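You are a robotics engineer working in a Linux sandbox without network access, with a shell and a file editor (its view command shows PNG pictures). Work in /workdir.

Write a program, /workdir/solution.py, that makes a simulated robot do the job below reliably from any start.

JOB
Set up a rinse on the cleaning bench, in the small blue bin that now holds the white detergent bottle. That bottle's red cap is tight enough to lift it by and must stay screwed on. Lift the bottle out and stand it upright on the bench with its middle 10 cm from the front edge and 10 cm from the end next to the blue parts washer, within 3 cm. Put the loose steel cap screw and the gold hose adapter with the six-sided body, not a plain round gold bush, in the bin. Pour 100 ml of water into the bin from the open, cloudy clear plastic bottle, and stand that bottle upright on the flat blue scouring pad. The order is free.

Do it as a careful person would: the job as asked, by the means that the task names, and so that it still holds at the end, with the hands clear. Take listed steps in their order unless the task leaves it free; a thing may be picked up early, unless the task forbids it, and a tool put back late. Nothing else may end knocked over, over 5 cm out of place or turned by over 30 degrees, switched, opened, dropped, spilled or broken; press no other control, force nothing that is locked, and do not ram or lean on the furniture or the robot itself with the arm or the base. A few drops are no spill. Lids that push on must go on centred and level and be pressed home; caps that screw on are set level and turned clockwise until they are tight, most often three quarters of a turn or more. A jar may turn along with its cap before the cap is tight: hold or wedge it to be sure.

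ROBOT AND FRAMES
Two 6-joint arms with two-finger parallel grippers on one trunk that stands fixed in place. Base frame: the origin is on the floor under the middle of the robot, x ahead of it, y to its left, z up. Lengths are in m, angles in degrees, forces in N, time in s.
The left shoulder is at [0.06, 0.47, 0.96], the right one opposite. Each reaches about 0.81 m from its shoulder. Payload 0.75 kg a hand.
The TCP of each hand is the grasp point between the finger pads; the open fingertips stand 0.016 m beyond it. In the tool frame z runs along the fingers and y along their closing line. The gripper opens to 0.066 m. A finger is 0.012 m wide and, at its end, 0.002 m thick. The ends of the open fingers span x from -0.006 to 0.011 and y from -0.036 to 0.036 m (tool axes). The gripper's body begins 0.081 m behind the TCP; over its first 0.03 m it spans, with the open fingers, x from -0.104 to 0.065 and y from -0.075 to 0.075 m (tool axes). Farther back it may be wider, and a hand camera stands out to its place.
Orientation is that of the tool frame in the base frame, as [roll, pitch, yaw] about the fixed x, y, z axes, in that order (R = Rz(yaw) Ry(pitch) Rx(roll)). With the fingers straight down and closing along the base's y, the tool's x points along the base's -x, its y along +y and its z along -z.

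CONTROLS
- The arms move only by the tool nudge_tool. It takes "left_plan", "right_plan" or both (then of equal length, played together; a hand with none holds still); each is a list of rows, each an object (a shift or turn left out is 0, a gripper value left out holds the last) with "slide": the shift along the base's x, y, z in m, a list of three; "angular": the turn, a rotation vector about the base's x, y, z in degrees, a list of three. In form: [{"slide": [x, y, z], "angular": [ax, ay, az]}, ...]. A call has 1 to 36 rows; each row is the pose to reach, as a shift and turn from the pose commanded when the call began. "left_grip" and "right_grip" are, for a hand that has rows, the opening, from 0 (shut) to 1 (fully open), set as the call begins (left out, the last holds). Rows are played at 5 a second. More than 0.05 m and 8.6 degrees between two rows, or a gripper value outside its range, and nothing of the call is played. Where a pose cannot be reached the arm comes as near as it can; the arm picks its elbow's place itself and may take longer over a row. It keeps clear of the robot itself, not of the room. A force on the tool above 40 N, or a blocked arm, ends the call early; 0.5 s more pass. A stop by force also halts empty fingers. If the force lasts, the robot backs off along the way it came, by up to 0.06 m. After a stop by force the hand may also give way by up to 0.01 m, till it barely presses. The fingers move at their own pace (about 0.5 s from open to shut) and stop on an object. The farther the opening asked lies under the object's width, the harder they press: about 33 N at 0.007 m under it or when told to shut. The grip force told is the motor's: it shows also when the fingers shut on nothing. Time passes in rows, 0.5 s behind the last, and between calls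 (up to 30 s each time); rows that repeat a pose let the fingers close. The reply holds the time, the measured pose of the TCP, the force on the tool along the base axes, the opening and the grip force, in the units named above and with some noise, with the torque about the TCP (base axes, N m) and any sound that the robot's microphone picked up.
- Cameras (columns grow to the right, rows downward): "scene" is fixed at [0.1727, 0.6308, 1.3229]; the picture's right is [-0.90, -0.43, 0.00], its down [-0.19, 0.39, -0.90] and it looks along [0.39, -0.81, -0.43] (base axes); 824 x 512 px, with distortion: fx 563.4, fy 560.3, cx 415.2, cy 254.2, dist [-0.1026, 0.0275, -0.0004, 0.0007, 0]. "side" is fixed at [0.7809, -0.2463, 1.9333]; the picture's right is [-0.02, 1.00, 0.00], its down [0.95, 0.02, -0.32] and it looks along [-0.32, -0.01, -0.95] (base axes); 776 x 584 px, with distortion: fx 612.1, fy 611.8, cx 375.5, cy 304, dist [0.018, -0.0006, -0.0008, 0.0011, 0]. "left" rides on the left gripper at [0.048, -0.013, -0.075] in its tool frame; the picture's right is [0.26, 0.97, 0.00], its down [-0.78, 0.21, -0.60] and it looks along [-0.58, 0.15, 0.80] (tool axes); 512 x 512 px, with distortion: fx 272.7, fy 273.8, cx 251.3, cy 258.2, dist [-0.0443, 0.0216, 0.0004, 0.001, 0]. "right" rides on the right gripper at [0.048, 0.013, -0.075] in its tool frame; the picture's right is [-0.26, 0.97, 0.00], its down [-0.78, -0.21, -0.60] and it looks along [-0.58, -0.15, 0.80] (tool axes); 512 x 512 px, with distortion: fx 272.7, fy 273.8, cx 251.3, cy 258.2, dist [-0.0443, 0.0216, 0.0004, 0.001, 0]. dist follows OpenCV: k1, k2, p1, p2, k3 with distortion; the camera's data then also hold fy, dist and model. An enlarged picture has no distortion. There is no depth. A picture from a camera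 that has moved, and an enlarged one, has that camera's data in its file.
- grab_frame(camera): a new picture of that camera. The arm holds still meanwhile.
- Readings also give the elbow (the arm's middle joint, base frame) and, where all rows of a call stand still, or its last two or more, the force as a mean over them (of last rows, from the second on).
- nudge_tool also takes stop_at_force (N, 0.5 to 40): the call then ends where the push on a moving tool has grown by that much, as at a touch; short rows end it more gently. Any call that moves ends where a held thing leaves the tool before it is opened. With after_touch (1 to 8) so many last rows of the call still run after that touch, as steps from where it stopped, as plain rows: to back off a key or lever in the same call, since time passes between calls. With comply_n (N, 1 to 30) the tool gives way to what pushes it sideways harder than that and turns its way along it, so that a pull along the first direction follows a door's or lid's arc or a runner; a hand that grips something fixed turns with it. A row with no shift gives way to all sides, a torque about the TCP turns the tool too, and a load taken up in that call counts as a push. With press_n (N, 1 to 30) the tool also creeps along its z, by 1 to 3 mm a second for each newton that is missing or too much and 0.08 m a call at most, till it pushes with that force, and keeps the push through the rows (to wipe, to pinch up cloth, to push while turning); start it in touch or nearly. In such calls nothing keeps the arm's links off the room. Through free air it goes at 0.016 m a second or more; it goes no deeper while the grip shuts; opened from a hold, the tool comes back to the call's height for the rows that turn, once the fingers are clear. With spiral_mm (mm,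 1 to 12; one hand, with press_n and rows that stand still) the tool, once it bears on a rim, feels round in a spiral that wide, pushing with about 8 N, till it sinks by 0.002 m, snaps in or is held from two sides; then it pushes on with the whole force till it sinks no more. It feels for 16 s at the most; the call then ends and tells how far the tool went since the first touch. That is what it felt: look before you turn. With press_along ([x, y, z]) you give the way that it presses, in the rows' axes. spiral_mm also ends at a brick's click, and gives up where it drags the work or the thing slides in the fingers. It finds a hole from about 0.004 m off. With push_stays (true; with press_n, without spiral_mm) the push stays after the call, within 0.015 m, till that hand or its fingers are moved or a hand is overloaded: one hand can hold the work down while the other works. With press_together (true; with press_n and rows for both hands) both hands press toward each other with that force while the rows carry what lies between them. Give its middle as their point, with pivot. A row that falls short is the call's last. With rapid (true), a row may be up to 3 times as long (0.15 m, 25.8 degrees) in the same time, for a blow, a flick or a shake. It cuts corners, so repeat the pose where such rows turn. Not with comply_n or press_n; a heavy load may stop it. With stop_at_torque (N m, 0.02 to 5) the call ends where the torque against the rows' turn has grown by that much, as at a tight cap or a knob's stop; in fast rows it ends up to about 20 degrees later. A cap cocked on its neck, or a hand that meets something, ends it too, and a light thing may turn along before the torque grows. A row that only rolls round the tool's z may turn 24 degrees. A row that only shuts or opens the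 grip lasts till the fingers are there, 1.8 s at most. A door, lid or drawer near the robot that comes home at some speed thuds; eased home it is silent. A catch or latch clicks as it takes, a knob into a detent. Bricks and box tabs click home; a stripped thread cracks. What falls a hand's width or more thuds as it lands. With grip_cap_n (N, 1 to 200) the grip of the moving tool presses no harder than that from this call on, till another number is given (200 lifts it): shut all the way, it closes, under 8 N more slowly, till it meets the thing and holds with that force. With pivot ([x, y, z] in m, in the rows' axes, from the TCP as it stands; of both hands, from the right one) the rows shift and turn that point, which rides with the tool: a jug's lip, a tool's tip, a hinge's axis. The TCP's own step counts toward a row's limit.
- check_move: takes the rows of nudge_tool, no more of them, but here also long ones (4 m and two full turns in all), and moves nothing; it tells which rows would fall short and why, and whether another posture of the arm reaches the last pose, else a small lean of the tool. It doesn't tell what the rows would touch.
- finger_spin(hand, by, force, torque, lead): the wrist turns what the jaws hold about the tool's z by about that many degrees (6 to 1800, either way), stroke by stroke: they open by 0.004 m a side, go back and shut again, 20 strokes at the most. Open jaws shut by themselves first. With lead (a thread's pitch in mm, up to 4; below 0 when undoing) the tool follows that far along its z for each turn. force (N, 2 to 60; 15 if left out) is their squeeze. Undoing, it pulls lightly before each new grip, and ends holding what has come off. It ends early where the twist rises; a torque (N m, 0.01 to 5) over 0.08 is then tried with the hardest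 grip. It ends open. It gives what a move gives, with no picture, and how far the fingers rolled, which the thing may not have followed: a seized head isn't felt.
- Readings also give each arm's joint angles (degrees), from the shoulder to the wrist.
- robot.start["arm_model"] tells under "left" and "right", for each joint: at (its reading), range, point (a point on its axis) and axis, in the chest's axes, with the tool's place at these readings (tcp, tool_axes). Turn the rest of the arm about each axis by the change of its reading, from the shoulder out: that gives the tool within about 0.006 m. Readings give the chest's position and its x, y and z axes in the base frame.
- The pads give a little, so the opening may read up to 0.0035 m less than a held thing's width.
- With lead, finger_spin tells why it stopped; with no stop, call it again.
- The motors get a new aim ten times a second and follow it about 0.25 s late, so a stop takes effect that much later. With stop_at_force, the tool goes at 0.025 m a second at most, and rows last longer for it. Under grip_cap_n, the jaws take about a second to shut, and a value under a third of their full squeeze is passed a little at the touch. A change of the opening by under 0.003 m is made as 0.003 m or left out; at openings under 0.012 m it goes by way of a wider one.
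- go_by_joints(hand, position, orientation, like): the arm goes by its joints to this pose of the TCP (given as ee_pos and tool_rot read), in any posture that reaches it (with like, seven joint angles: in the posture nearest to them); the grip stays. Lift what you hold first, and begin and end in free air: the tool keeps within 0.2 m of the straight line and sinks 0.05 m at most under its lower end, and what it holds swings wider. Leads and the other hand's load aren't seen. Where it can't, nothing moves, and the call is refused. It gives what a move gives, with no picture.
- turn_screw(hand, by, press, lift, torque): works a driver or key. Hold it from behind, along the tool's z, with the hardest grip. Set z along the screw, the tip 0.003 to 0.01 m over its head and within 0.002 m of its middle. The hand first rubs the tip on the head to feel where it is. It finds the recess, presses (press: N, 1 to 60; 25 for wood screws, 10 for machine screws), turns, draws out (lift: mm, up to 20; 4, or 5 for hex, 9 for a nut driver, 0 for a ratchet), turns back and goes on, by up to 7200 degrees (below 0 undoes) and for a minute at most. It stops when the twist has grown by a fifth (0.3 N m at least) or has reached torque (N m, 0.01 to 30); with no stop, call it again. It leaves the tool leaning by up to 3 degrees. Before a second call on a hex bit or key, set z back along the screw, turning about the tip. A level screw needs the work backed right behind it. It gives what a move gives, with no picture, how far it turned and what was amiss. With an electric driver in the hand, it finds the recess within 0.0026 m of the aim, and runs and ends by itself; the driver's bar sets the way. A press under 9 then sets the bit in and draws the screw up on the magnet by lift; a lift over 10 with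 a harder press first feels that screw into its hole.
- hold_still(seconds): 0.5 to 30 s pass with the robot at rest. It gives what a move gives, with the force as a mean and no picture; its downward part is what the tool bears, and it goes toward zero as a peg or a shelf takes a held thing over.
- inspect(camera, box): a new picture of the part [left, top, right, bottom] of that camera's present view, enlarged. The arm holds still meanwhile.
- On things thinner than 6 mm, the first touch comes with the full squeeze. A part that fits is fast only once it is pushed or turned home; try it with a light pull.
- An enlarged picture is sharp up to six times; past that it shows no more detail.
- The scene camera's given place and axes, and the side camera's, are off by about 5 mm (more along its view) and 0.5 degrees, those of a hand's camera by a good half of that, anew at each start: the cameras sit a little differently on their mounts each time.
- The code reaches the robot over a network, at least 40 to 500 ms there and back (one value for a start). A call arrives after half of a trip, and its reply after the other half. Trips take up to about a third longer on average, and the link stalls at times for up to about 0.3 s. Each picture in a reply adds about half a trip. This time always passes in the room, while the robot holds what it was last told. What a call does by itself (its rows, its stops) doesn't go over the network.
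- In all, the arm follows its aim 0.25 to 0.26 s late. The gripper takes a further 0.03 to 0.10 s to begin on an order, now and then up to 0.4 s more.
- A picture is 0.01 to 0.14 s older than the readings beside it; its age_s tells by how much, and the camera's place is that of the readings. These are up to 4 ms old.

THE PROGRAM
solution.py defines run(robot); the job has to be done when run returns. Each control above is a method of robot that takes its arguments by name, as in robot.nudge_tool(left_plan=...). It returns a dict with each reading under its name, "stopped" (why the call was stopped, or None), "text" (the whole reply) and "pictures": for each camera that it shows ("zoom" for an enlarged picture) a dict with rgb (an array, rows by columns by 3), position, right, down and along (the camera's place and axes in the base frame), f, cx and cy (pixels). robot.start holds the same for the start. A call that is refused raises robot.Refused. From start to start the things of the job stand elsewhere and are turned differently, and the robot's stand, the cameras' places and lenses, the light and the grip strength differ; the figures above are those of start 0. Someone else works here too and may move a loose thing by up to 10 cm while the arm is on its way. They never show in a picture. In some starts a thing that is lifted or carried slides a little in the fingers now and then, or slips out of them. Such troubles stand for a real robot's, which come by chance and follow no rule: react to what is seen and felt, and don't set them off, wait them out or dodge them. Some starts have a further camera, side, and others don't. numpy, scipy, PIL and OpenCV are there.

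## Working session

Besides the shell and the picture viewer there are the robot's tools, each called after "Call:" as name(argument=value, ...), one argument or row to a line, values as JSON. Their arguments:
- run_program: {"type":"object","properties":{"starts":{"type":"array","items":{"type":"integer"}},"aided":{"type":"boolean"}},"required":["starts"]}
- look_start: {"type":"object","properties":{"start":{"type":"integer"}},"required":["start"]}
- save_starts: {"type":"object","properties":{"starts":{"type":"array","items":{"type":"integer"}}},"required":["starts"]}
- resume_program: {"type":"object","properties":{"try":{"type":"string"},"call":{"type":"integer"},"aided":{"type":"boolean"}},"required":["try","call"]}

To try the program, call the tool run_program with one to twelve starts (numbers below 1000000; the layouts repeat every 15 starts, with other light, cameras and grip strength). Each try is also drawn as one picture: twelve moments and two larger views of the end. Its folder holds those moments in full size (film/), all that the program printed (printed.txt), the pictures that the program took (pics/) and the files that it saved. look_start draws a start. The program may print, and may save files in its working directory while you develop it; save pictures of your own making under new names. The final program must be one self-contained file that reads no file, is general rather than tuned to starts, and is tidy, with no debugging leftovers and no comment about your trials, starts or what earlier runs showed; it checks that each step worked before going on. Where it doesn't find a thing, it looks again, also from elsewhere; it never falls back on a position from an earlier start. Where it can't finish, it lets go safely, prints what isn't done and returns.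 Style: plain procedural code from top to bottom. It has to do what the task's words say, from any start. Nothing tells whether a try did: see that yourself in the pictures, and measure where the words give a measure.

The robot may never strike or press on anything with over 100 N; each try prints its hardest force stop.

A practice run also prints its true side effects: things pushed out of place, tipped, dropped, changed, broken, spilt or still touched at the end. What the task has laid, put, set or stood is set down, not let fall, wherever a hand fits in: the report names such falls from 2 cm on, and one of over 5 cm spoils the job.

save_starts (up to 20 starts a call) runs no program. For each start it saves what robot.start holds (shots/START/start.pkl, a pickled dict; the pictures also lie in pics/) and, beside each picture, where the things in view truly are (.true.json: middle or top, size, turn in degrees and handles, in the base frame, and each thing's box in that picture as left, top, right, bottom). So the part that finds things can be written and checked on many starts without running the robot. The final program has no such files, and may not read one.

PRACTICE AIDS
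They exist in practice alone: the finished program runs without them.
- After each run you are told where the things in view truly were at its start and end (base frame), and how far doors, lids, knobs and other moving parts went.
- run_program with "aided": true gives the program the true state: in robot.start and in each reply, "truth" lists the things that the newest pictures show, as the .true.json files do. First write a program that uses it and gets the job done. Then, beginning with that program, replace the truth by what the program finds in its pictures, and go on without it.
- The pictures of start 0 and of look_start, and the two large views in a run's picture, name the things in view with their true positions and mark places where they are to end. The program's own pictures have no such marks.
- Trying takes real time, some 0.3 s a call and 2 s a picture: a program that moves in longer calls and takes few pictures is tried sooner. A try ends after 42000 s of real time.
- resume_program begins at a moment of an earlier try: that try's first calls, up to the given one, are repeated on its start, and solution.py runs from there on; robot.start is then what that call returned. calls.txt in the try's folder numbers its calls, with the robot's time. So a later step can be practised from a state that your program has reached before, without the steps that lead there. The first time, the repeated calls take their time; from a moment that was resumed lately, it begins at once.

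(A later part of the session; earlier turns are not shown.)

```bash
cd /workdir; cat src/60_handle.py src/70_steps.py
```

```text
# ------------------------------------------------------------------ taking and setting down

# How a thing is taken: the height on it and what steep fingers add to that, the depth in the fingers, the opening
# that goes round it, the openings between which it is held, and the hand's yaws, pitches and rolls, the best first.
GRIPS = {"detergent": dict(height=0.1945, slope=0.0, depth=-0.002, opening=OPEN, widths=(0.033, 0.044),
                           ways=(range(-60, 61, 10), (25, 15, 35, 45), (180, 0))),
         "water bottle": dict(height=0.1298, slope=0.01, depth=0.007, opening=OPEN, widths=(0.047, 0.057),
                              ways=(range(-60, 61, 10), (30, 22, 40, 50), (180, 0))),
         "adapter": dict(height=0.025, slope=0.0, depth=0.01, opening=0.046, widths=(0.01, 0.023),
                         ways=(range(-60, 61, 20), (80, 90, 70, 60, 50, 40), range(0, 360, 15))),
         "screw": dict(height=0.007, slope=0.0, depth=0.0105, opening=0.036, widths=(0.005, 0.021),
                       ways=(range(-60, 61, 20), (80, 90, 70, 60, 50), range(0, 360, 15)))}


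def grip_pose(thing, axes):
    grip = GRIPS[thing["kind"]]
    height = grip["height"] + 0.004 * abs(axes[2, 0]) + 0.012 * abs(axes[2, 1]) + grip["slope"] * abs(axes[2, 2])
    return thing["foot"] + UP * height - axes @ [0.003, 0, grip["depth"]], axes


def backed(pose, gap):
    """The pose, drawn back and up by the gap."""
    return shifted(pose, gap * unit(0.25 * UP - pose[1][:, 2]))


def lifted(kind, pose, gap):
    """The pose after lifting a thing: a bottle goes straight up."""
    return shifted(pose, gap * UP) if kind in BOTTLES else backed(pose, gap)


def upright(axes):
    return Rotation.align_vectors([UP], [axes[:, 2]])[0].as_matrix() @ axes


def tilt(axes):
    return np.degrees(np.arccos(np.clip(axes[2, 2], -1, 1)))


def holding(job, hand, foot, axes):
    """The tool pose that brings the hand's load to this foot and these axes."""
    load = job["held"][hand]
    turned = axes @ load["axes"].T
    return foot - turned @ load["foot"], turned


def roomiest(room, costs):
    """Of several choices, the index of the best one and its room; room counts for more than the costs."""
    best = int(np.argmin(np.array(costs) - 100 * np.minimum(room, 0.015) - 15 * np.minimum(room, 0.04)))
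    return best, room[best]


def grasps(job, hand, thing, ways):
    """The ways in which a hand could take a thing: the tool's axes, the family, the room and the cost of each.

    A hand that carries a bottle keeps its pitch and its roll and, with its camera on top, the side
    to which its wrist is bent: that is the family.
    """
    kind, found, paths = thing["kind"], [], []
    for yaw, pitch, roll in itertools.product(*ways):
        axes = aim(bearing(hand, thing["foot"]) + yaw, pitch, roll)
        askew = abs(axes[:, 1] @ thing["axes"][:, 0]) if kind == "screw" else 0.0
        if abs(axes[2, 1]) < 0.3 and askew < 0.25 and (pitch < 90 or yaw == 0):
            start = grip_pose(thing, axes)
            paths.append([backed(start, 0.1), start, lifted(kind, start, 0.08)])
            cost = 0.004 * abs(pitch - ways[1][0]) + 0.001 * abs(yaw) + askew + abs(axes[2, 1]) + 0.1 * (kind in BOTTLES and not roll)
            found.append((axes, pitch + np.sign(yaw) * roll * (kind in BOTTLES), cost))
    axes, families, costs = map(np.array, zip(*found))
    return axes, families, rate_paths(job, hand, paths, [kind], GRIPS[kind]["opening"])[0], costs


def best_grasp(job, hand, thing, goal=None, ways=None):
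    """The tool's axes with which a hand best takes a thing, and stands it at the goal, and the room that it has then."""
    ways = ways or GRIPS[thing["kind"]]["ways"]
    axes, families, room, costs = grasps(job, hand, thing, ways)
    if goal is not None:
        _, families_there, room_there, _ = grasps(job, hand, dict(thing, foot=goal), ways)
        room = np.minimum(room, [room_there[families_there == family].max(initial=-1) for family in families])
    best, room = roomiest(room, costs)
    return axes[best], room


def approach(job, hand, kind, axes):
    """Bring the open fingers round a thing in stages, with a look at each."""
    first = place(job, kind)["foot"]
    travel(job, hand, backed(grip_pose(place(job, kind), axes), 0.12))
    set_fingers(job, hand, GRIPS[kind]["opening"])
    for before, gap in ((0.12, 0.075), (0.075, 0.04), (0.04, 0.0), (0.0, 0.0)):
        if kind not in look(job, hand) and before:
            lose(job, kind)
        require(np.linalg.norm(place(job, kind)["foot"] - first) < 0.025, f"the {kind} has been moved")
        pose = backed(grip_pose(place(job, kind), axes), gap)
        if kind == "screw" and not gap:
            touch_down(job, hand, pose)
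            return
        require(settle(job, hand, pose, 0.003 + gap * gap), f"the fingers do not get to the {kind}")


def clasp(job, hand, kind):
    """Shut the fingers on a thing; if they stop on the wider part below the grip, try a little higher."""
    least, most = GRIPS[kind]["widths"]
    for _ in range(3):
        set_fingers(job, hand, 0.0)
        width = job["opening"][hand]
        if least < width < most:
            return
        set_fingers(job, hand, GRIPS[kind]["opening"])
        require(width > least, f"the fingers have missed the {kind}")
        settle(job, hand, shifted(tool(job, hand), 0.004 * UP), 0.003)
    raise RuntimeError(f"the fingers get no hold on the {kind}")


def take(job, hand, kind, grasp):
    """Pick a thing up, clear of the bin's rim; the grasp is the tool's axes and the room for them."""
    axes, room = grasp
    require(room > -0.004 and hand not in job["held"], f"the {hand} hand has no way to take the {kind}")
    rest(job, OTHER[hand])
    approach(job, hand, kind, axes)
    clasp(job, hand, kind)
    (point, axes), thing = tool(job, hand), place(job, kind)
    stance = yawed(heading(axes[:, ::-1])) if kind in BOTTLES else thing["axes"]
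    job["held"][hand] = dict(kind=kind, foot=(thing["foot"] - point) @ axes * [1, 0, 1], axes=axes.T @ stance)
    for _ in range(6):
        missing = BENCH + (0.075 if kind == "detergent" else 0.05) - place(job, kind)["foot"][2]
        if missing > 0:
            nudge(job, hand, [lifted(kind, tool(job, hand), missing + 0.012)], 0.4)
    look(job, hand)


def lower(job, hand, goal):
    """Sink the load step by step, steering it upright and over the goal, till it bears on what is there.

    goal gives the spot from the map, which each look improves.
    """
    kind, stuck = job["held"][hand]["kind"], 0
    for _ in range(20):
        if place(job, kind)["foot"][2] - goal(job)[2] > 0.012:
            look(job, hand)
        thing, before = place(job, kind), tool(job, hand)
        above = thing["foot"][2] - goal(job)[2]
        if above > 0.025:
            aside = np.linalg.norm((thing["foot"] - goal(job))[:2])
            nudge(job, hand, [holding(job, hand, goal(job) + min(0.55 * above + aside, above) * UP, upright(thing["axes"]))], 0.3)
        else:
            nudge(job, hand, [shifted(before, -max(0.5 * above, 0.005) * UP)], 0.1)
        stuck = stuck + 1 if before[0][2] - tool(job, hand)[0][2] < 0.0015 else 0
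        if above < -0.002 or (stuck and above < 0.005) or (stuck > 2 and above < 0.025):
            return
    raise RuntimeError(f"the {kind} does not come down")


def release(job, hand, height):
    """Open the fingers, note that the load now stands at this height, and draw the hand away."""
    thing = place(job, job["held"].pop(hand)["kind"])
    set_fingers(job, hand, job["opening"][hand] + (0.03 if thing["kind"] in BOTTLES else 0.014))
    job["map"] = suppose(job["map"], thing["kind"], np.r_[thing["foot"][:2], height], upright(thing["axes"]), [0.006, 0.001, 0.2, 10])
    withdraw(job, hand, [thing["kind"]])


def withdraw(job, hand, ignore):
    """Raise the open fingers off what they stand round, and draw the hand back."""
    nudge(job, hand, [shifted(tool(job, hand), 0.028 * UP)], 0.3)
    start = tool(job, hand)
    paths = [[start, shifted(start, unit(rise * UP - start[1][:, 2]) * 0.08)] for rise in (0.3, 0.7, 1.5, 5.0)]
    nudge(job, hand, paths[int(np.argmin(rate_paths(job, hand, paths, ignore)[1]))][1:], 0.6)


def best_stance(job, hand, foot):
    """The tool pose with which a hand best stands its load on a spot, and the room that it has then."""
    thing = place(job, job["held"][hand]["kind"])
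    turns = np.arange(-120, 121, 5)
    ends = [holding(job, hand, foot, yawed(bearing(hand, foot) - bearing(hand, thing["foot"]) + yaw) @ upright(thing["axes"])) for yaw in turns]
    coming = rate_paths(job, hand, [[shifted(end, 0.05 * UP), end] for end in ends])[0]
    going = rate_paths(dict(job, held={}), hand, [[end, backed(end, 0.09)] for end in ends], [thing["kind"]])[0]
    rolls = postures(hand, *map(np.array, zip(tool(job, hand), *ends)))[2][:, 6]
    unwinding = (rolls[1:] * rolls[0] < 0) & (thing["kind"] in BOTTLES) & (tool(job, hand)[1][2, 0] > 0)
    best, room = roomiest(np.minimum(coming, going) - unwinding, 0.001 * np.abs(turns))
    return ends[best], room


def set_down(job, hand, goal):
    """Stand the load on the spot that goal gives from the map, and see that it is there."""
    kind = job["held"][hand]["kind"]
    for _ in range(3):
        spot = goal(job)
        pose, room = best_stance(job, hand, spot)
        require(room > -0.004, f"the {hand} hand has no room to set the {kind} down")
        travel(job, hand, shifted(pose, 0.05 * UP), 0.6)
        look(job, hand)
        if np.linalg.norm(goal(job) - spot) < 0.02:
            break
    lower(job, hand, goal)
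    release(job, hand, goal(job)[2])
    if kind not in look(job, hand):
        lose(job, kind)
    require(stands_at(job, kind, goal), f"the {kind} does not stand at its place")


def stands_at(job, kind, goal):
    return kind in job["map"]["things"] and np.linalg.norm(place(job, kind)["foot"] - goal(job)) < 0.018


def free_spots(job, kind):
    """Spots on the bare bench where a thing can stand."""
    spots = placed(place(job, "bench"), grid([0.04, -0.4, 0], [0.29, -0.05, 0], 0.035))
    barriers = [item for thing in others(job["map"], kind) for item in blocks(thing)]
    barriers += [block([-0.08, -0.055, 0], [0.08, 0.055, 0.02], thing["foot"], thing["axes"])
                 for thing in others(job["map"], kind) if thing["kind"] in ("bin", "pad")]
    return spots[gaps(spots + 0.01 * UP, barriers) > SHAPES[kind]["radius"] + 0.025]


def shared_spot(job, kind, rooms):
    """A free spot for a thing, with the most room by each of the functions in rooms."""
    spots = free_spots(job, kind)
    require(len(spots), f"there is no free spot for the {kind}")
    merits = [min(0.025, *[room(spot) for room in rooms]) - 0.02 * np.linalg.norm(spot - place(job, kind)["foot"]) for spot in spots]
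    return spots[int(np.argmax(merits))]


def fetch(job, hand, kind, grasp):
    """Take a thing with a hand; where that has no room, the other hand first moves it. grasp plans for a thing at some place."""
    other, thing = OTHER[hand], place(job, kind)
    rest(job, other)
    if grasp(thing)[1] < 0.004 and best_grasp(job, other, thing)[1] > 0.004:
        rest(job, hand)
        spot = shared_spot(job, kind, [lambda spot: grasp(dict(thing, foot=spot))[1], lambda spot: best_grasp(job, other, thing, spot)[1]])
        take(job, other, kind, best_grasp(job, other, thing, spot))
        set_down(job, other, lambda job: spot)
        rest(job, other)
    take(job, hand, kind, grasp(place(job, kind)))


def let_go(job, hand, tries):
    """Leave a hand empty and out of the way; after some tries it sets its load down right where it is."""
    if hand in job["held"] and holds(job, hand):
        kind = job["held"][hand]["kind"]
        if tries < 3:
            spot = shared_spot(job, kind, [lambda spot: best_stance(job, hand, spot)[1]])
            set_down(job, hand, lambda job: spot)
        else:
            spot = np.r_[place(job, kind)["foot"][:2], BENCH]
            lower(job, hand, lambda job: spot)
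            release(job, hand, BENCH)
    elif hand in job["held"]:
        lose(job, job["held"].pop(hand)["kind"])
        set_fingers(job, hand, job["opening"][hand] + 0.015)
    here = [[tool(job, hand)]]
    if rate_paths(job, hand, here)[0][0] < min(rate_paths(job, hand, here, GRIPS)[0][0], 0.01):
        withdraw(job, hand, GRIPS)
    rest(job, hand)


def clear_hands(job):
    """Bring both hands to rest, the empty one first."""
    for hand in sorted(SHOULDER, key=lambda hand: hand in job["held"]):
        for tries in range(5):
            try:
                let_go(job, hand, tries)
                break
            except (RuntimeError, job["robot"].Refused):
                continue


# ------------------------------------------------------------------ the detergent bottle

def detergent_goal(job):
    return placed(place(job, "bench"), np.array([0.1, -0.1, 0.0]))


def detergent_stands(job):
    return "bench" in job["map"]["things"] and stands_at(job, "detergent", detergent_goal)


def require_free_bin(job):
    gap = np.linalg.norm(place(job, "detergent")["foot"] - place(job, "bin")["foot"])
    require(gap > 0.07, "the detergent bottle is still in the bin")


def stand_detergent(job):
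    locate(job, ["detergent"])
    if detergent_stands(job):
        return
    thing, goal = place(job, "detergent"), detergent_goal(job)
    hand = max(SHOULDER, key=lambda hand: min(best_grasp(job, hand, thing, goal)[1], 0.015 + 0.001 * (hand == "right")))
    take(job, hand, "detergent", best_grasp(job, hand, thing, goal))
    set_down(job, hand, detergent_goal)


# ------------------------------------------------------------------ the screw and the adapter

def best_drop(job, hand):
    """The tool pose that best brings a small part down to the bin's floor, beside what lies there, and its room."""
    tub, load, paths, costs = place(job, "bin"), job["held"][hand], [], []
    body = np.vstack([placed(load, points) for points, _ in SHAPES[load["kind"]]["solids"]])
    tips = np.vstack([finger(side, job["opening"][hand] + 0.014, 0.01) for side in (1, -1)])
    ways = itertools.product((-0.035, -0.02, 0.0, 0.02, 0.035), (-30, -15, 0, 15, 30), (90, 80, 70, 60, 50), range(0, 360, 30), (0.003, 0.011))
    for along, yaw, pitch, roll, clear in [way for way in ways if abs(way[1]) <= 1.5 * (90 - way[2])]:
        spot, axes = placed(tub, np.array([along, 0, BIN_FLOOR])), aim(bearing(hand, tub["foot"]) + yaw, pitch, roll)
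        turned = body @ axes.T
        lowest = min(turned[:, 2].min(), (tips @ axes.T)[:, 2].min())
        fall = turned[:, 2].mean() - lowest + clear - np.ptp(body @ load["axes"], axis=0)[2] / 2
        end = (spot + np.r_[-turned[:, :2].mean(0), clear - lowest], axes)
        paths.append([backed(end, 0.1), end])
        crowding = sum(max(0.055 - np.linalg.norm(placed(tub, earlier) - spot), 0) for earlier in job["stowed"].values())
        costs.append(0.002 * tilt(axes @ load["axes"]) + (fall / 0.02) ** 2 + 40 * crowding)
    best, room = roomiest(rate_paths(job, hand, paths, opening=job["opening"][hand] + 0.014)[0], costs)
    return paths[best][1], room


def foreign_area(job, spot):
    """The area (mm2) round a spot of the bin's floor that is not blue in the last picture."""
    tub, view = place(job, "bin"), corrected(job["map"], job["view"])
    floor = placed(tub, grid([-0.064, -0.042, 0.01], [0.064, 0.042, 0.01], 0.001))
    pixels = project(view, floor)[None]
    blueness, free = sample(blurred(view, 1.0), pixels)[0] @ BLUE, sample(view["free"], pixels)[0] > 0
    near = np.linalg.norm((floor - spot)[:, :2], axis=1) < 0.035
    return int(np.sum(free & near & (blueness < 0.6 * np.median(blueness[free])))) if free.any() else 0


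def stow(job, kind):
    """Put a small part in the bin."""
    hand = "right"
    locate(job, [kind, "bin"])
    require_free_bin(job)
    fetch(job, hand, kind, lambda thing: best_grasp(job, hand, thing))
    for _ in range(2):
        pose, room = best_drop(job, hand)
        require(room > -0.004, "there is no room in the bin")
        pose = shifted(pose, -place(job, "bin")["foot"])
        travel(job, hand, backed(shifted(pose, place(job, "bin")["foot"]), 0.1), 0.8)
        if "bin" not in look(job, hand):
            lose(job, "bin")
    require(settle(job, hand, backed(shifted(pose, place(job, "bin")["foot"]), 0.045), 0.005), "the hand does not get over the bin")
    look(job, hand)
    touch_down(job, hand, shifted(pose, place(job, "bin")["foot"]))
    spot = place(job, kind)["foot"]
    require(spot[2] < BENCH + 0.035, "the hand does not get into the bin")
    release(job, hand, BENCH + BIN_FLOOR)
    lose(job, kind)
    look(job, hand)
    require(foreign_area(job, spot) > 120, f"the {kind} is not to be seen in the bin")
    job["stowed"][kind] = (spot - place(job, "bin")["foot"]) @ place(job, "bin")["axes"]
```

```bash
cd /workdir; cat src/75_water.py src/90_run.py; cat dev/wraps.py dev/hook.py dev/build.sh
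```

```text
# ------------------------------------------------------------------ the water

WANTED = 100.0
MOUTH, NECK, BORE, BOTTOM = 0.142, 0.0262, 0.038, 0.004
FLOW = 0.22e6      # ml/s for each square metre of the water's squared height over the lip
FORWARD = 22       # degrees by which the bottle tips the way that the fingers point, so that the water misses them
POURING_GRIP = (range(-55, -4, 5), [22], [180])  # the fingers' edges then lie level on the shoulder, and the neck holds firm


def drained(volume, angle, seconds):
    """What is left (ml) in the tipped bottle after each tenth of a second."""
    heads, z = np.linspace(0, 0.04, 81), np.arange(BOTTOM + 0.0005, MOUTH, 0.001)
    radius, angle = np.interp(z, [0.1085, 0.131], [BORE, NECK]), np.radians(angle)
    chord = np.clip(((heads[:, None] + (MOUTH - z) * np.cos(angle)) / np.sin(angle) - NECK) / radius, -1, 1)
    volumes = 1000 * (radius ** 2 * (np.arcsin(chord) + chord * np.sqrt(1 - chord ** 2) + np.pi / 2)).sum(1)
    left = [volume]
    for _ in range(int(10 * seconds)):
        left.append(left[-1] - 0.1 * FLOW * np.interp(left[-1], volumes, heads) ** 2)
    return np.array(left)


def draining_angle(before, after, seconds):
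    """The tilt at which the water sinks from one volume to another in this time."""
    angles = np.arange(50, 111, 0.25)
    return angles[np.argmin([abs(drained(before, angle, seconds)[-1] - after) + 1e-4 * abs(angle - 100) for angle in angles])]


def water_line(world, view):
    """The height of the water in the bottle, and how clearly its rim shows: darker below on the far wall, lighter on the near one."""
    now, thing = corrected(world, view), world["things"]["water bottle"]
    away = (thing["foot"] - now["position"]) @ thing["axes"]
    rim = ring(BORE, 0, 240) @ (thing["axes"] @ yawed(np.degrees(np.arctan2(away[1], away[0])) - 90)).T
    heights, lines = np.arange(0.085, BOTTOM + 0.002, -0.0002), []
    for slant in np.radians(np.arange(-3, 4)):
        lift = heights[:, None] - rim[:, 2] + slant * ring(BORE, 0, 240)[:, 0]
        wall = sample(blurred(now, 0.8), project(now, thing["foot"] + rim + lift[..., None] * thing["axes"][:, 2])).mean(-1)
        step = -cv2.Sobel(cv2.GaussianBlur(wall, (0, 0), 2), cv2.CV_32F, 0, 1, ksize=1)
        edge = np.tanh(step / 0.004) + 0.1 * np.tanh(step / 0.03)
        far, near = edge[:, 18:103].mean(1), -edge[:, 138:223].mean(1)
        apart = np.abs(heights[:, None] + 0.001 - heights)
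        both = far[:, None] + near - (apart / 0.005) ** 2
        first, second = np.unravel_index(both.argmax(), both.shape)
        lines.append((both.max(), (heights[first] + heights[second]) / 2))
    return max(lines)[::-1]


def gauge(job):
    """The water (ml) in the bottle that the right hand holds upright, read by the left hand's camera."""
    note_reply(job, job["robot"].hold_still(seconds=2))
    for tries in range(4):
        if tries or not job["watching"]:
            poses = outlooks(job, "left", place(job, "water bottle")["foot"] + 0.03 * UP, "water bottle")
            require(poses, "the left hand has no room to look at the water")
            travel(job, "left", poses[4 * tries % len(poses)])
            job["watching"] = True
        look(job, "left")
        thing = place(job, "water bottle")
        pixels = project(corrected(job["map"], job["view"]), placed(thing, lathe((0.045, -0.012), (0.045, 0.115))))
        middle, half = (pixels.min(0) + pixels.max(0)) / 2, np.ptp(pixels, axis=0).max() / 2
        view = photograph(job, "left", np.clip(np.r_[middle - half, middle + half], 0, job["view"]["size"][0]).astype(int).tolist())
        world = fit(suppose(job["map"], "water bottle", thing["foot"], thing["axes"], [0.007, 0.007, 1.5, 1]), view, ["water bottle"], 32)
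        height, clearness = water_line(world, view)
        if clearness > 1.1:
            return 1e6 * np.pi * BORE ** 2 * (height - BOTTOM)
    raise RuntimeError("the water's level cannot be read")


def pouring(job, way, angle):
    """The tool pose that tips the bottle to the right by the angle; the way is the lip's last place in the bin's frame and the yaw."""
    along, height, yaw = way
    spot = placed(place(job, "bin"), np.array([along, 0, height])) - 0.018 * level(yaw - 90)
    rise = max(np.cos(np.radians(angle)), 0)
    yaw += 20 * rise ** 2
    tipped = turn(np.radians(angle) * level(yaw))
    lip = tipped @ (NECK * level(yaw - 90) + MOUTH * UP)
    return holding(job, "right", spot + 0.11 * rise ** 1.5 * UP - lip, tipped @ yawed(yaw - FORWARD))


def best_pour(job):
    """The way of tipping the bottle over the bin with the most room, and low."""
    ways = list(itertools.product((-0.025, 0.0, 0.025), (0.12, 0.13, 0.14, 0.155), range(-42, 43, 6)))
    paths = [[pouring(job, way, angle) for angle in range(0, 99, 14)] for way in ways]
    best, room = roomiest(rate_paths(job, "right", paths)[0], [8 * abs(along) + 10 * height for along, height, _ in ways])
    require(room > 0, "there is no room to pour")
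    return ways[best]


def tip(job, way, angles, pace):
    require(nudge(job, "right", [pouring(job, way, angle) for angle in angles], pace), "the right arm was stopped while pouring")


def right_bottle(job, way):
    for _ in range(4):
        angle = tilt(place(job, "water bottle")["axes"])
        nudge(job, "right", [pouring(job, way, step) for step in np.linspace(angle, 0, 8)[1:]], 0.7 if angle > 20 else 0.3)
        if angle < 20:
            return


def pour_once(job, way, volume, amount, bias):
    """Tip the bottle till about this amount has run out. Returns the tilt and the time that the water runs.

    The bias is how much more the bottle pours, in degrees of tilt, than it should by its shape.
    """
    top = draining_angle(volume, volume - amount, 6) - bias
    brink = min(draining_angle(volume, volume - 0.01, 6) - bias - 9, 75)
    tip(job, way, np.linspace(0, brink - 8, 5)[1:], 0.7)
    for _ in range(3):
        seen = look(job, "left") + look(job, "right")
        tip(job, way, [brink], 0.3)
        ready = "bin" in seen and np.linalg.norm((pouring(job, way, brink)[0] - tool(job, "right")[0]) * [1, 1, 0.6]) < 0.012
        if ready:
            break
    require(ready, "the bottle's lip does not get over the bin")
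    tip(job, way, [top], 0.2)
    angle, began = tilt(place(job, "water bottle")["axes"]), job["readings"]["clock"] - 1.5
    seconds = np.sum(drained(volume, angle + bias, 12) > volume - amount) / 10
    note_reply(job, job["robot"].hold_still(seconds=float(max(seconds - 2, 0.5))))
    return angle, job["readings"]["clock"] - began + 0.5


def pour_water(job):
    """Pour in rounds, each smaller than the last, and read the bottle's level between them."""
    locate(job, ["water bottle", "bin"])
    require_free_bin(job)
    fetch(job, "right", "water bottle", lambda thing: best_grasp(job, "right", thing, ways=POURING_GRIP))
    for _ in range(2):
        way = best_pour(job)
        travel(job, "right", pouring(job, way, 0), 0.5)
        look(job, "right")
    settle(job, "right", pouring(job, way, 0), 0.012)
    job["watching"], bias = False, 0.0
    volume = gauge(job)
    first = job.setdefault("water at first", volume)
    for _ in range(8):
        missing = WANTED - (first - volume)
        if missing < 3:
            break
        try:
            angle, seconds = pour_once(job, way, volume, missing if missing < 16 else min(0.7 * missing, 40), bias)
        finally:
            right_bottle(job, way)
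        before, volume = volume, gauge(job)
        bias += 0.7 * np.clip(draining_angle(before, min(volume, before - 0.5), seconds) - angle - bias, -4, 4)
    job["poured"] = first - volume
    print(f"The bottle's level shows {job['poured']:.0f} ml poured.")


def pad_goal(job):
    return place(job, "pad")["foot"] + PAD_TOP * UP


def water_bottle_stands(job):
    return "pad" in job["map"]["things"] and stands_at(job, "water bottle", pad_goal)


def stand_water_bottle(job):
    """Stand the bottle on the pad; where the right hand cannot reach that, it leaves the bottle to the left one."""
    kind = "water bottle"
    rest(job, "left")
    if "right" in job["held"]:
        if "pad" in job["map"]["things"] and best_stance(job, "right", pad_goal(job))[1] > 0.015:
            set_down(job, "right", pad_goal)
            return
        thing = dict(place(job, kind), axes=np.eye(3))
        spot = shared_spot(job, kind, [lambda spot: best_stance(job, "right", spot)[1],
                                       lambda spot: best_grasp(job, "left", dict(thing, foot=spot), pad_goal(job))[1]])
        set_down(job, "right", lambda job: spot)
        rest(job, "right")
    locate(job, [kind, "pad"])
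    if not water_bottle_stands(job):
        fetch(job, "left", kind, lambda thing: best_grasp(job, "left", thing, pad_goal(job)))
        set_down(job, "left", pad_goal)


# ------------------------------------------------------------------ the job

# Each step: its words, how it is done, and how the map shows that it is done.
STEPS = [("stand the detergent bottle at its place", stand_detergent, detergent_stands),
         ("put the cap screw in the bin", lambda job: stow(job, "screw"), lambda job: "screw" in job["stowed"]),
         ("put the hose adapter in the bin", lambda job: stow(job, "adapter"), lambda job: "adapter" in job["stowed"]),
         ("pour 100 ml of water into the bin", pour_water, lambda job: job["poured"] > WANTED - 8),
         ("stand the water bottle on the pad", stand_water_bottle, water_bottle_stands)]


def attempt(job, action):
    """Do something; after a trouble, leave both hands empty and return that trouble."""
    try:
        action(job)
    except (RuntimeError, job["robot"].Refused) as trouble:
        clear_hands(job)
        return str(trouble)


def run(robot):
    job = dict(robot=robot, readings=robot.start, map=empty_map(), held={}, stowed={}, surveys=0, poured=0.0,
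               opening=dict(left=OPEN, right=OPEN))
    job["command"] = {hand: reading(job, hand) for hand in SHOULDER}
    for hand in SHOULDER:
        azimuth = bearing(hand, tool(job, hand)[0])
        move(job, hand, [polar(hand, step, *REST[hand][1:]) for step in np.linspace(azimuth, REST[hand][0], 4)])
    troubles = {}
    for _ in range(3):
        for words, action, done in STEPS:
            for _ in range(3):
                if not done(job):
                    troubles[words] = attempt(job, action)
        clear_hands(job)
        if not job["held"]:
            attempt(job, review)
        undone = [words for words, _, done in STEPS if not done(job)]
        if not undone:
            break
    for words in undone:
        print(f"Not done: {words} ({troubles.get(words) or 'it is not to be seen as it should be'}).")

DEV_WRAPS = dict(
    best_grasp=lambda r, job, h, t, *a, **k: '%s %s at %s room %.3f z %s x %s' % (h, t['kind'], t['foot'].round(2), r[1], r[0][:, 2].round(2), r[0][:, 0].round(2)) if t is job['map']['things'].get(t['kind']) else '',
    best_drop=lambda r, job, h: '%s room %.3f z %s x %s' % (r[0][0].round(3), r[1], r[0][1][:, 2].round(2), r[0][1][:, 0].round(2)),
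    best_pour=lambda r, job: str(r), shared_spot=lambda r, *a: str(r.round(3)), foreign_area=lambda r, *a: 'area %d' % r,
    water_line=lambda r, *a: 'height %.1f clear %.2f' % (1000 * r[0], r[1]), gauge=lambda r, job: '%.1f ml' % r,
    pour_once=lambda r, job, way, v, a, b: 'from %.1f want %.1f bias %.2f -> tilt %.2f for %.1f s' % (v, a, b, *r),
    lose=lambda r, job, k: 'LOST ' + k, attempt=lambda r, job, s: 'STEP ENDS ' + str(r))
_require = require
def require(condition, trouble):
    if not condition: dbg('TROUBLE', trouble); print('trouble:', trouble)
    _require(condition, trouble)


# ---- development hook (not part of the final program)
import pickle, time, os, traceback
np.set_printoptions(precision=4, suppress=True, linewidth=200)
DEV = dict(calls=[], job=None, marks=[])
_LOG = open('dev.txt', 'w')
def dbg(*a): print(len(DEV['calls']), *a, file=_LOG, flush=True)
def _rv(R): return Rotation.from_matrix(R).as_rotvec(degrees=True)
def _pack(x):
    if isinstance(x, dict): return {k: (('png', cv2.imencode('.png', v)[1]) if k == 'rgb' else _pack(v)) for k, v in x.items()}
    return x
def _unpack(x):
    if isinstance(x, dict): return {k: (cv2.imdecode(v[1], 1) if k == 'rgb' else _unpack(v)) for k, v in x.items()}
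    return x
_NAMES = {'detergent bottle': 'detergent', 'catch bottle': 'water bottle', 'parts bin': 'bin', 'scouring pad': 'pad', 'hose adapter': 'adapter', 'kit screw': 'screw'}
class Proxy:
    def __init__(s, robot, replay=None, upto=0):
        s.r, s.rep, s.upto = robot, replay, upto; s.start = _unpack(replay['start']) if replay else robot.start
        s.Refused = robot.Refused if robot else KeyError
    def __getattr__(s, name):
        def call(**kw):
            n = len(DEV['calls'])
            if n < s.upto:
                c = s.rep['calls'][n]
                if c[0] != name: raise SystemExit(f'replay differs at {n}: {c[0]} vs {name}')
                r = _unpack(c[2])
            elif s.r is None: raise SystemExit('end of replay')
            else: r = getattr(s.r, name)(**kw)
            DEV['calls'].append((name, kw, _pack(r)))
            for t in r.get('truth') or []:
                if t['name'] in _NAMES and 'centre' in t:
                    k = _NAMES[t['name']]; c = np.array(t['centre']); old = DEV.setdefault('true', {}).get(k); DEV['true'][k] = c
                    held = DEV['job'] and k in [l['kind'] for l in DEV['job']['held'].values()]
                    if old is not None and np.linalg.norm(c - old) > 0.003 and not held and not DEV.setdefault('was', {}).get(k): dbg('TRUE MOVE', k, old, '->', c)
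                    DEV.setdefault('was', {})[k] = held
                    if held:
                        h = [h for h, l in DEV['job']['held'].items() if l['kind'] == k][0]; p, R = tool(DEV['job'], h); th = DEV['job']['map']['things'][k]
                        dbg('true', k, 'in hand', ((c - p) @ R * 1000).round(0), 'foot z %.0f' % (1000 * t['foot_top_z'][0] - 820), 'map %.0f' % (1000 * th['foot'][2] - 820))
            if name not in ('grab_frame', 'inspect'):
                h = kw.get('hand') or ('left' if 'left_plan' in kw else 'right')
                extra = [l for l in r['text'].split('\n') if l.strip() and not l.startswith(('left', 'right', 'chest', 'clock'))]
                dbg(' ', h[0], name[:5], len(kw.get(h + '_plan', [])), {k: v for k, v in kw.items() if k.startswith('stop') or 'grip' in k} or '', 't%.0f' % r['clock'], np.round(r[h + '_ee_pos'], 4), 'q', np.round(r[h + '_joint angles']).astype(int)[[0, 1, 3, 4, 5, 6]], 'F', np.round(r[h + '_ft_force']), 'w', r[h + '_width'], r[h + '_finger_force'], r['stopped'] or '', ' '.join(extra)[:260])
            return r
        return call
def _wrap(name, fmt):
    f = globals()[name]
    def g(*a, **k):
        t = time.process_time(); r = f(*a, **k); m = fmt(r, *a, **k)
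        if m: dbg(name, m, '[%.1fs]' % (time.process_time() - t))
        return r
    globals()[name] = g
def _things(w, kinds=None): return ' '.join('%s(%.0f,%.0f,%.0f|%.0f|t%.0f)' % (k[:3], *(t['foot'] * 1000 - [0, 0, 820]), heading(t['axes']), np.degrees(np.arccos(np.clip(t['axes'][2, 2], -1, 1)))) for k, t in w['things'].items() if kinds is None or k in kinds)
def _track(r, world, view, *a):
    c = corrected(r[0], view); DEV['marks'].append((len(DEV['calls']), {k: c[k] for k in ('position', 'axes')}, r[0]['things'], r[1], r[2]))
    return '%s %s sup %s strain %.0f%s' % (view['camera'], _things(r[0], r[1]), [int(r[0]['things'][k]['support']) for k in r[1]], sum(r[0]['things'][k]['support'] for k in r[1]) * 2 - 2 * r[0]['merit'], ' MISSED ' + str(r[2]) if r[2] else '')
_wrap('track', _track)
_wrap('search', lambda r, w, v, k, *a: '%s views %d score %.2f %s' % (k, len(v), r[1], _things(r[0], [k])))
_wrap('route', lambda r, job, h, s, g, *a: '%s room %.3f via %s' % (h, r[1], [p.round(2).tolist() for p, _ in r[0]]))
_wrap('settle', lambda r, job, h, p, *a: '%s err %s %s' % (r, ((tool(job, h)[0] - p[0]) * 1000).round(1), _rv(tool(job, h)[1] @ p[1].T).round(1)))
_wrap('fit_mount', lambda r, w, v, *a: '%s %s' % (v['camera'], (r['errors'][SLOTS[v['camera'] + ' camera']] * 1000).round(1)))
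for _n, _f in globals().get('DEV_WRAPS', {}).items(): _wrap(_n, _f)
_note = note_reply
def note_reply(job, reply):
    DEV['job'] = job; _note(job, reply)
    for l in job['held'].values(): DEV.setdefault('was', {})[l['kind']] = True
_run = run
def run(robot, replay=None, upto=0):
    if robot is not None and os.path.exists('/workdir/dev/resume.txt'):
        a = open('/workdir/dev/resume.txt').read().split(); replay = pickle.load(open(f'/workdir/runs/{a[0]}/calls.pkl', 'rb')); upto = int(a[1])
    p = Proxy(robot, replay, upto)
    try: _run(p)
    except Exception:
        dbg(traceback.format_exc()); print(traceback.format_exc()[-900:])
    finally:
        if robot is not None: pickle.dump(dict(start=_pack(p.start), calls=DEV['calls'], marks=DEV['marks']), open('calls.pkl', 'wb'))
#!/bin/bash
# build.sh [extra files]: development build with the logging hook
cd /workdir; cat src/[0-9]*.py "$@" dev/hook.py > solution.py; python -m py_compile solution.py && wc -l solution.py; rm -rf __pycache__
```

```bash
cd /workdir; cat src/35_find.py src/40_arm.py src/45_room.py
```

```text
# ------------------------------------------------------------------ finding things

# The evidence that a thing in full view gives at the least.
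PROOF = {"detergent": 0.28, "water bottle": 0.18, "bin": 0.35, "pad": 0.48, "adapter": 0.3, "screw": 0.08, "bench": 0.2}
COLOURED = ("detergent", "bin", "adapter", "pad")


def grid(low, high, step):
    counts = np.maximum(np.ceil((np.array(high) - low) / step), 1).astype(int)
    axes = [a + (np.arange(n) + 0.5) * (b - a) / n for a, b, n in zip(low, high, counts)]
    return np.stack(np.meshgrid(*axes, indexing="ij"), -1).reshape(-1, len(axes))


def faces(view, point):
    return (point - view["position"]) @ view["axes"][:, 2] > 0.03 and np.abs(project(view, point) / view["size"] - 0.5).max() < 0.8


def evidence(world, view, kind):
    """How much the picture speaks for the thing where the map has it."""
    camera = furnished(corrected(world, view), others(world, kind))
    return float(rate(camera, world["things"][kind], np.zeros((1, 3)), 1.0)[0])


def search(world, views, kind, low, high, height):
    """Look for a thing that stands at a height within a rectangle. Returns the map with the best find, and the summed evidence."""
    period = SHAPES[kind]["period"]
    apart = [thing for thing in others(world, kind) if "bench" not in (kind, thing["kind"]) and {kind, thing["kind"]} not in TOGETHER]
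    cameras = [furnished(corrected(world, view), others(world, kind)) for view in views]
    tiles = grid(low, high, 0.09)
    half = tiles[0] - low
    trials = []
    for tile, yaw in itertools.product(tiles, np.arange(0, period or 1, 10 if period == 180 else 20)):
        thing = dict(kind=kind, foot=np.r_[tile, height], axes=yawed(yaw))
        facing = [(view, blur_for(view, thing)) for view in cameras if kind == "bench" or faces(view, thing["foot"] + 0.02 * UP)]
        if not facing:
            continue
        step = np.mean([1.6 * blur * np.linalg.norm(thing["foot"] - view["position"]) / view["focal"][0] for view, blur in facing])
        shifts = grid(np.r_[-half, 0], np.r_[half, 0], max(step, 0.0025))
        scores = sum(rate(view, thing, shifts, blur) for view, blur in facing)
        for other in apart:
            gap = np.linalg.norm((thing["foot"] + shifts - other["foot"])[:, :2], axis=1)
            scores[gap < SHAPES[kind]["radius"] + SHAPES[other["kind"]]["radius"]] = -1
        trials.append((scores.max(), thing["foot"] + shifts[scores.argmax()], thing["axes"]))
    finds, tried = [(world, 0.0)], []
    for _, foot, axes in sorted(trials, key=lambda trial: -trial[0]):
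        if len(tried) < 5 and sum(np.linalg.norm(foot - earlier) < 0.012 for earlier in tried) < 2:
            tried.append(foot)
            trial, score = suppose(world, kind, foot, axes, [0.03, 0.0005, 0.1, 10 if period else 1]), 0.0
            for view in views:
                trial = fit(next_view(trial, view), view, list(trial["things"]), max(4 * blur_for(view, trial["things"][kind]), 6))
                score += evidence(trial, view, kind)
            finds.append((trial, score))
    return max(finds, key=lambda find: find[1])


def first_guesses(world, view):
    """Changes of the map that spread a large, ill-known thing over where it may appear, and their spacing in pixels."""
    now, shown = corrected(world, view), []
    for thing in world["things"].values():
        points = outline(now, thing, 12)[0][:, 2]
        points = points[visible(now, thing, project(now, points)[None])[0]]
        if len(points) > 2 and thing["kind"] != "bench":
            middle = points.mean(0)
            slope = (project(now, middle + 1e-4 * np.eye(3)) - project(now, middle)).T / 1e-4 @ motion(now, thing, middle[None])[0]
            shown.append((len(points) * np.trace(slope @ world["spread"] @ slope.T), slope))
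    if not shown:
        return [None], 8
    slope = max(shown, key=lambda item: item[0])[1]
    doubt = slope @ world["spread"] @ slope.T
    step = max(8.0, 0.8 * np.sqrt(np.linalg.eigvalsh(doubt)[-1]))
    offsets = step * np.array(list(itertools.product(range(-3, 4), repeat=2)))
    pulls = offsets @ np.linalg.inv(doubt)
    return pulls[(pulls * offsets).sum(1) < 7] @ slope @ world["spread"], step


def track(world, view, sure=()):
    """The map after a new picture, the things that it confirms, and those that it should show but does not."""
    world, kinds, missed = next_view(world, view), list(world["things"]), []
    starts, step = first_guesses(world, view)
    while True:
        trial = max((fit(world, view, kinds, 1.2 * step, start) for start in starts), key=lambda trial: trial["merit"])
        seen = {kind: trial["things"][kind]["seen"] for kind in kinds}
        doubtful = [kind for kind in kinds if seen[kind] > 0 and kind not in sure and evidence(trial, view, kind) < PROOF[kind] * seen[kind]]
        if not doubtful:
            return trial, [kind for kind in kinds if trial["things"][kind]["support"] > 5], missed
        kinds = [kind for kind in kinds if kind not in doubtful]
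        missed += [kind for kind in doubtful if seen[kind] > 0.4]


def fit_mount(world, view, tool, pictures):
    """Find how a hand's camera sits, from its open fingers; the brightest of several pictures shows them best."""
    view = dict(view, log=np.log(np.max(pictures, 0).astype(np.float32) + 12), blurs={}, free=np.full_like(view["free"], FAR),
                twists=view["twists"][6:], slots=view["slots"][6:])
    trial = fit(suppose(world, "fingers", *tool, [0, 0, 0, 0]), view, ["fingers"], 24)
    return forget(trial, "fingers") if trial["things"]["fingers"]["support"] > 10 else world


def zone(world, kind):
    """The rectangle in which a thing can be at the start, and the height of its foot."""
    things, height = world["things"], BENCH + BIN_FLOOR * (kind == "detergent")
    if kind == "bench":
        return np.array([0.2, 0.08]), np.array([0.44, 0.42]), height
    if kind == "bin" and "detergent" in things and len(things) == 1:
        return things["detergent"]["foot"][:2] - 0.045, things["detergent"]["foot"][:2] + 0.045, height
    if "bench" in things:
        return things["bench"]["foot"][:2] + [0.0, -0.47], things["bench"]["foot"][:2] + [0.5, 0.0], height
    return np.array([0.26, -0.28]), np.array([0.8, 0.35]), height


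def build_map(world, views, stowed):
    """Find the coloured things picture by picture, which corrects the cameras, then the faint ones in all at once."""
    for view in views:
        world = track(world, view)[0]
        for kind in COLOURED:
            if kind not in world["things"] and kind not in stowed:
                trial, score = search(world, [view], kind, *zone(world, kind))
                world = trial if score > 0.5 else world
    for kind in ("bench", "detergent", "bin", "pad", "adapter", "water bottle", "screw"):
        if kind not in world["things"] and kind not in stowed:
            trial, score = search(world, views, kind, *zone(world, kind))
            if kind == "water bottle" and "pad" in world["things"]:
                middle = world["things"]["pad"]["foot"]
                trial, score = max((trial, score), search(world, views, kind, middle[:2] - 0.04, middle[:2] + 0.04, BENCH + PAD_TOP),
                                   key=lambda find: find[1])
            world = trial if score > 0.9 else world
    return world


# ------------------------------------------------------------------ arm geometry

SHOULDER = {"left": np.array([0.06, 0.47, 0.96]), "right": np.array([0.06, -0.47, 0.96])}
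OTHER = {"left": "right", "right": "left"}
UPPER_ARM, FOREARM, HAND, ELBOW_OFFSET = 0.3059, 0.30, 0.20, 11.31


def aim(yaw, pitch, roll=0.0):
    """Tool axes for fingers that point to the yaw and so many degrees below level."""
    return Rotation.from_euler("ZYZ", [yaw, 90 + pitch, roll], degrees=True).as_matrix()


def bearing(hand, point):
    away = np.asarray(point)[..., :2] - SHOULDER[hand][:2]
    return np.degrees(np.arctan2(away[..., 1], away[..., 0]))


def level(yaw):
    return yawed(yaw)[:, 0]


def forearms(hand, wrists):
    """For each place of the wrist, the elbow, the forearm's axes and the angles of the joints up to the elbow."""
    arm = wrists - SHOULDER[hand]
    length = np.clip(np.linalg.norm(arm, axis=1), 0.05, UPPER_ARM + FOREARM - 1e-4)
    azimuth = np.arctan2(arm[:, 1], arm[:, 0])
    rise = np.arctan2(arm[:, 2], np.hypot(arm[:, 0], arm[:, 1]))
    upper = rise + np.arccos((length ** 2 + UPPER_ARM ** 2 - FOREARM ** 2) / (2 * length * UPPER_ARM))
    lower = rise - np.arccos((length ** 2 + FOREARM ** 2 - UPPER_ARM ** 2) / (2 * length * FOREARM))
    elbows = SHOULDER[hand] + UPPER_ARM * np.c_[np.cos(upper) * np.cos(azimuth), np.cos(upper) * np.sin(azimuth), np.sin(upper)]
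    lean = np.pi / 2 - upper - np.radians(ELBOW_OFFSET)
    frames = Rotation.from_euler("ZY", np.c_[azimuth, np.pi / 2 - lower]).as_matrix()
    return elbows, frames, np.c_[azimuth, lean, 0 * lean, np.pi / 2 - lower - lean]


def postures(hand, points, axes):
    """Elbows, wrists and joint angles for tool poses; the left arm's angles are counted like the right one's."""
    wrists = points - HAND * axes[:, :, 2]
    elbows, frames, joints = forearms(hand, wrists)
    local = frames.transpose(0, 2, 1) @ axes
    twist, roll = np.arctan2(local[:, 1, 2], local[:, 0, 2]), np.arctan2(local[:, 2, 1], -local[:, 2, 0])
    return elbows, wrists, np.degrees(np.c_[joints, twist, np.arccos(np.clip(local[:, 2, 2], -1, 1)), roll])


def stretch(hand, points, axes):
    """How far the wrist is from the shoulder."""
    return np.linalg.norm(points - HAND * axes[..., 2] - SHOULDER[hand], axis=-1)


def unwound(hand, poses, steps):
    """The poses with further ones between them, at which the wrist's joints turn evenly."""
    _, wrists, joints = postures(hand, np.array([point for point, _ in poses]), np.array([axes for _, axes in poses]))
    shares = np.linspace(0, len(poses) - 1, (len(poses) - 1) * steps + 1)
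    blend = np.array([np.interp(shares, np.arange(len(poses)), column) for column in np.c_[wrists, joints[:, 4:]].T]).T
    axes = forearms(hand, blend[:, :3])[1] @ Rotation.from_euler("ZYZ", blend[:, 3:], degrees=True).as_matrix()
    return list(zip(blend[:, :3] + HAND * axes[:, :, 2], axes))


def trace(hand, poses, stride, sweep):
    """Tool poses along straight lines through the poses, at most a stride (m) and a sweep (degrees) apart."""
    points, axes = [poses[0][0][None]], [poses[0][1][None]]
    for (start, start_axes), (end, end_axes) in zip(poses, poses[1:]):
        first, last = yawed(-bearing(hand, start)) @ start_axes, yawed(-bearing(hand, end)) @ end_axes
        change = Rotation.from_matrix(last @ first.T).as_rotvec()
        angle = np.degrees(np.linalg.norm(change)) + abs(bearing(hand, end) - bearing(hand, start))
        count = int(np.ceil(max(np.linalg.norm(end - start) / stride, angle / sweep, 1)))
        share = np.arange(1, count + 1)[:, None] / count
        points.append(start + share * (end - start))
        axes.append(turn(np.radians(bearing(hand, points[-1]))[:, None] * UP) @ turn(share * change) @ first)
    return np.vstack(points), np.vstack(axes)


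def joint_twists(model, angles):
    """The axes of an arm's six joints at these angles."""
    chain = np.array([[np.add(point, UP * 0.96), axis, np.zeros(3)] for point, axis in zip(model["point"], model["axis"])])
    amounts = np.radians(np.subtract(angles, model["at"]))
    twists = []
    for index in (0, 1, 3, 4, 5, 6):
        point, axis = twisted(chain[index, 0], chain[index, 1], chain[:index], amounts[:index])
        twists.append([point, axis, np.zeros(3)])
    return np.array(twists)


# ------------------------------------------------------------------ room for the arms

def block(low, high, origin, axes=np.eye(3), rounding=0.0):
    """An upright obstacle: middle, turn, half sizes and the radius of its upright edges."""
    low, high = np.array(low, float), np.array(high, float)
    return np.r_[origin + axes @ (low + high) / 2, np.radians(heading(axes)), (high - low) / 2, rounding]


def post(origin, radius, bottom, top):
    return block([0, 0, bottom], [0, 0, top], origin, rounding=radius)


def blocks(thing):
    """The obstacles that a thing makes; with the bench come the bath and its bowl, the oven and the washer."""
    foot, axes = thing["foot"], thing["axes"]
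    if thing["kind"] == "bench":
        return [block([0.05, -0.76, 0], [0.34, -0.45, 0.118], foot, axes), post(placed(thing, np.array([0.207, -0.6, 0])), 0.118, 0, 0.182),
                block([0.15, -1.3, 0], [0.65, -0.85, 0.43], foot, axes), block([-0.03, 0.13, -0.5], [0.8, 0.9, 0.14], foot, axes)]
    if thing["kind"] == "bin":
        return [block(np.multiply(low, [side, side, 1]), np.multiply(high, [side, side, 1]), foot, axes) for side in (1, -1)
                for low, high in (([0.07, -0.0625, 0], [0.085, 0.0625, 0.06]), ([-0.085, 0.048, 0], [0.085, 0.0625, 0.06]))]
    posts = {"detergent": [(0.036, 0.152), (0.023, 0.206)], "water bottle": [(0.04, 0.122), (0.029, 0.142)],
             "adapter": [(0.015, 0.038)], "screw": [(0.018, 0.018)], "pad": []}[thing["kind"]]
    return [post(foot, radius, 0, top) for radius, top in posts]


FINGER_BALLS, ARM_BALLS = 16, 37


def hand_balls(hand, opening):
    """The hand as balls in the tool frame (x, y, z, radius), the fingers first."""
    fingers = [[0.004 + flare * back, side * (opening / 2 + 0.001 + 0.15 * back), 0.012 - back, 0.005 + 0.17 * back] for side in (1, -1)
               for back, flare in [(0.0, 0.0), (0.012, -0.06)] + list(itertools.product((0.028, 0.046, 0.064), (-0.2, 0.1)))]
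    rail = [[x, y, -0.097, 0.02] for x in (-0.016, 0.016) for y in (-0.057, -0.028, 0.0, 0.028, 0.057)]
    mounts = [[0.048, 0.013 if hand == "right" else -0.013, -0.082, 0.021], [-0.08, 0, -0.105, 0.034], [-0.05, 0, -0.135, 0.025]]
    return np.array(fingers + rail + mounts + [[0, 0, z, 0.043] for z in (-0.13, -0.165, -0.2)])


def load_balls(kind):
    """A held thing as balls in its own frame."""
    if kind in ("adapter", "screw"):
        return np.array([[0, 0, 0.012, 0.018]])
    radius = SHAPES[kind]["radius"]
    sole = np.c_[ring(radius - 0.012, 0.012, 8), np.full(8, 0.012)]
    return np.vstack([sole, [[0, 0, z, radius] for z in np.linspace(0.04, 0.135 if kind == "detergent" else 0.1, 4)]])


def arm_balls(job, hand, points, axes, opening):
    """Middles and radii of the balls that make the hand, the forearm and, last, the load, for each tool pose."""
    elbows, wrists, _ = postures(hand, points, axes)
    local = hand_balls(hand, opening)
    middles = [points[:, None] + local[:, :3] @ axes.transpose(0, 2, 1),
               wrists[:, None] + np.linspace(0.2, 1, 5)[:, None] * (elbows - wrists)[:, None]]
    radii = [local[:, 3], np.full(5, 0.04)]
    if hand in job["held"]:
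        load = job["held"][hand]
        local = load_balls(load["kind"])
        middles.append(points[:, None] + placed(load, local[:, :3]) @ axes.transpose(0, 2, 1))
        radii.append(local[:, 3])
    return np.concatenate(middles, 1), np.concatenate(radii)


def present_balls(job, hand):
    point, axes = tool(job, hand)
    middles, radii = arm_balls(job, hand, point[None], axes[None], job["opening"][hand])
    return middles[0], radii


def obstacles(job, hand, ignore):
    ignore = list(ignore) + [load["kind"] for load in job["held"].values()]
    found = [item for kind, thing in job["map"]["things"].items() if kind not in ignore for item in blocks(thing)]
    middles, radii = present_balls(job, OTHER[hand])
    return found + [post(middle, radius + 0.01, -radius, radius) for middle, radius in zip(middles, radii) if radius > 0.0125]


def gaps(points, barriers):
    """How far each point is from the nearest obstacle; negative inside one."""
    nearest = np.full(points.shape[:-1], FAR)
    for x, y, z, yaw, half_x, half_y, half_z, rounding in barriers:
        local = np.abs((points - [x, y, z]) @ turn(UP * yaw)) - np.abs([half_x, half_y, half_z])
        aside = np.hypot(np.maximum(local[..., 0], 0), np.maximum(local[..., 1], 0)) + np.minimum(local[..., :2].max(-1), 0) - rounding
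        gap = np.hypot(np.maximum(aside, 0), np.maximum(local[..., 2], 0)) + np.minimum(np.maximum(aside, local[..., 2]), 0)
        nearest = np.minimum(nearest, gap)
    return nearest


def margins(job, hand, points, axes, ignore=(), opening=None):
    """For each tool pose, the room (m) to the nearest obstacle or to the arm's own limits."""
    middles, radii = arm_balls(job, hand, points, axes, opening or job["opening"][hand])
    over = (middles[..., 2] - radii)[:, FINGER_BALLS:ARM_BALLS].min(1) - BENCH
    room = np.minimum(over, (gaps(middles, obstacles(job, hand, ignore)) - radii).min(1))
    joints = postures(hand, points, axes)[2]
    limits = np.min([joints[:, 5] - 8, 116 - joints[:, 5], 170 - np.abs(joints[:, 3:]).max(1), 68 - joints[:, 1]], 0)
    return np.min([room, 0.003 * limits, 0.4 * (0.592 - stretch(hand, points, axes))], 0)


def rate_paths(job, hand, paths, ignore=(), opening=None):
    """For each list of tool poses, the least room along it and a cost that grows with tightness and length."""
    traced = [trace(hand, path, 0.02, 8) if len(path) > 1 else (path[0][0][None], path[0][1][None]) for path in paths]
    room = margins(job, hand, np.vstack([points for points, _ in traced]), np.vstack([axes for _, axes in traced]), ignore, opening)
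    parts = np.split(room, np.cumsum([len(points) for points, _ in traced])[:-1])
    return np.array([part.min() for part in parts]), np.array([(0.25 + np.maximum(1 - part / 0.035, 0) ** 2 * 4).sum() for part in parts])


def route(job, hand, start, goal, ignore=()):
    """Tool poses that lead to the goal with the most room, and the least room on that way. Bottles stay upright."""
    steady = hand in job["held"] and job["held"][hand]["kind"] in BOTTLES
    points, axes = trace(hand, [start, goal], FAR, 2)
    middle = (points[len(points) // 2], axes[len(points) // 2]) if steady else unwound(hand, [start, goal], 2)[1]
    paths = [[start, goal]]
    for height in max(start[0][2], goal[0][2]) + np.array([0.0, 0.04, 0.08, 0.13, 0.19]):
        over_start, over_goal = [(np.r_[point[:2], height], turned) for point, turned in (start, goal)]
        paths += [[start, over_start, over_goal, goal], [start, over_start, goal], [start, over_goal, goal]]
        for shift in grid([-0.2, -0.2], [0.2, 0.2], 0.08):
            via = np.r_[middle[0][:2] + shift, height]
            paths.append([start, (via, yawed(bearing(hand, via) - bearing(hand, middle[0])) @ middle[1]), goal])
    if not steady:
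        paths = [unwound(hand, path, 3) for path in paths]
    room, cost = rate_paths(job, hand, paths, ignore)
    best = np.argmin(cost - 1000 * np.minimum(room, 0.008))
    return paths[best][1:], room[best]
```

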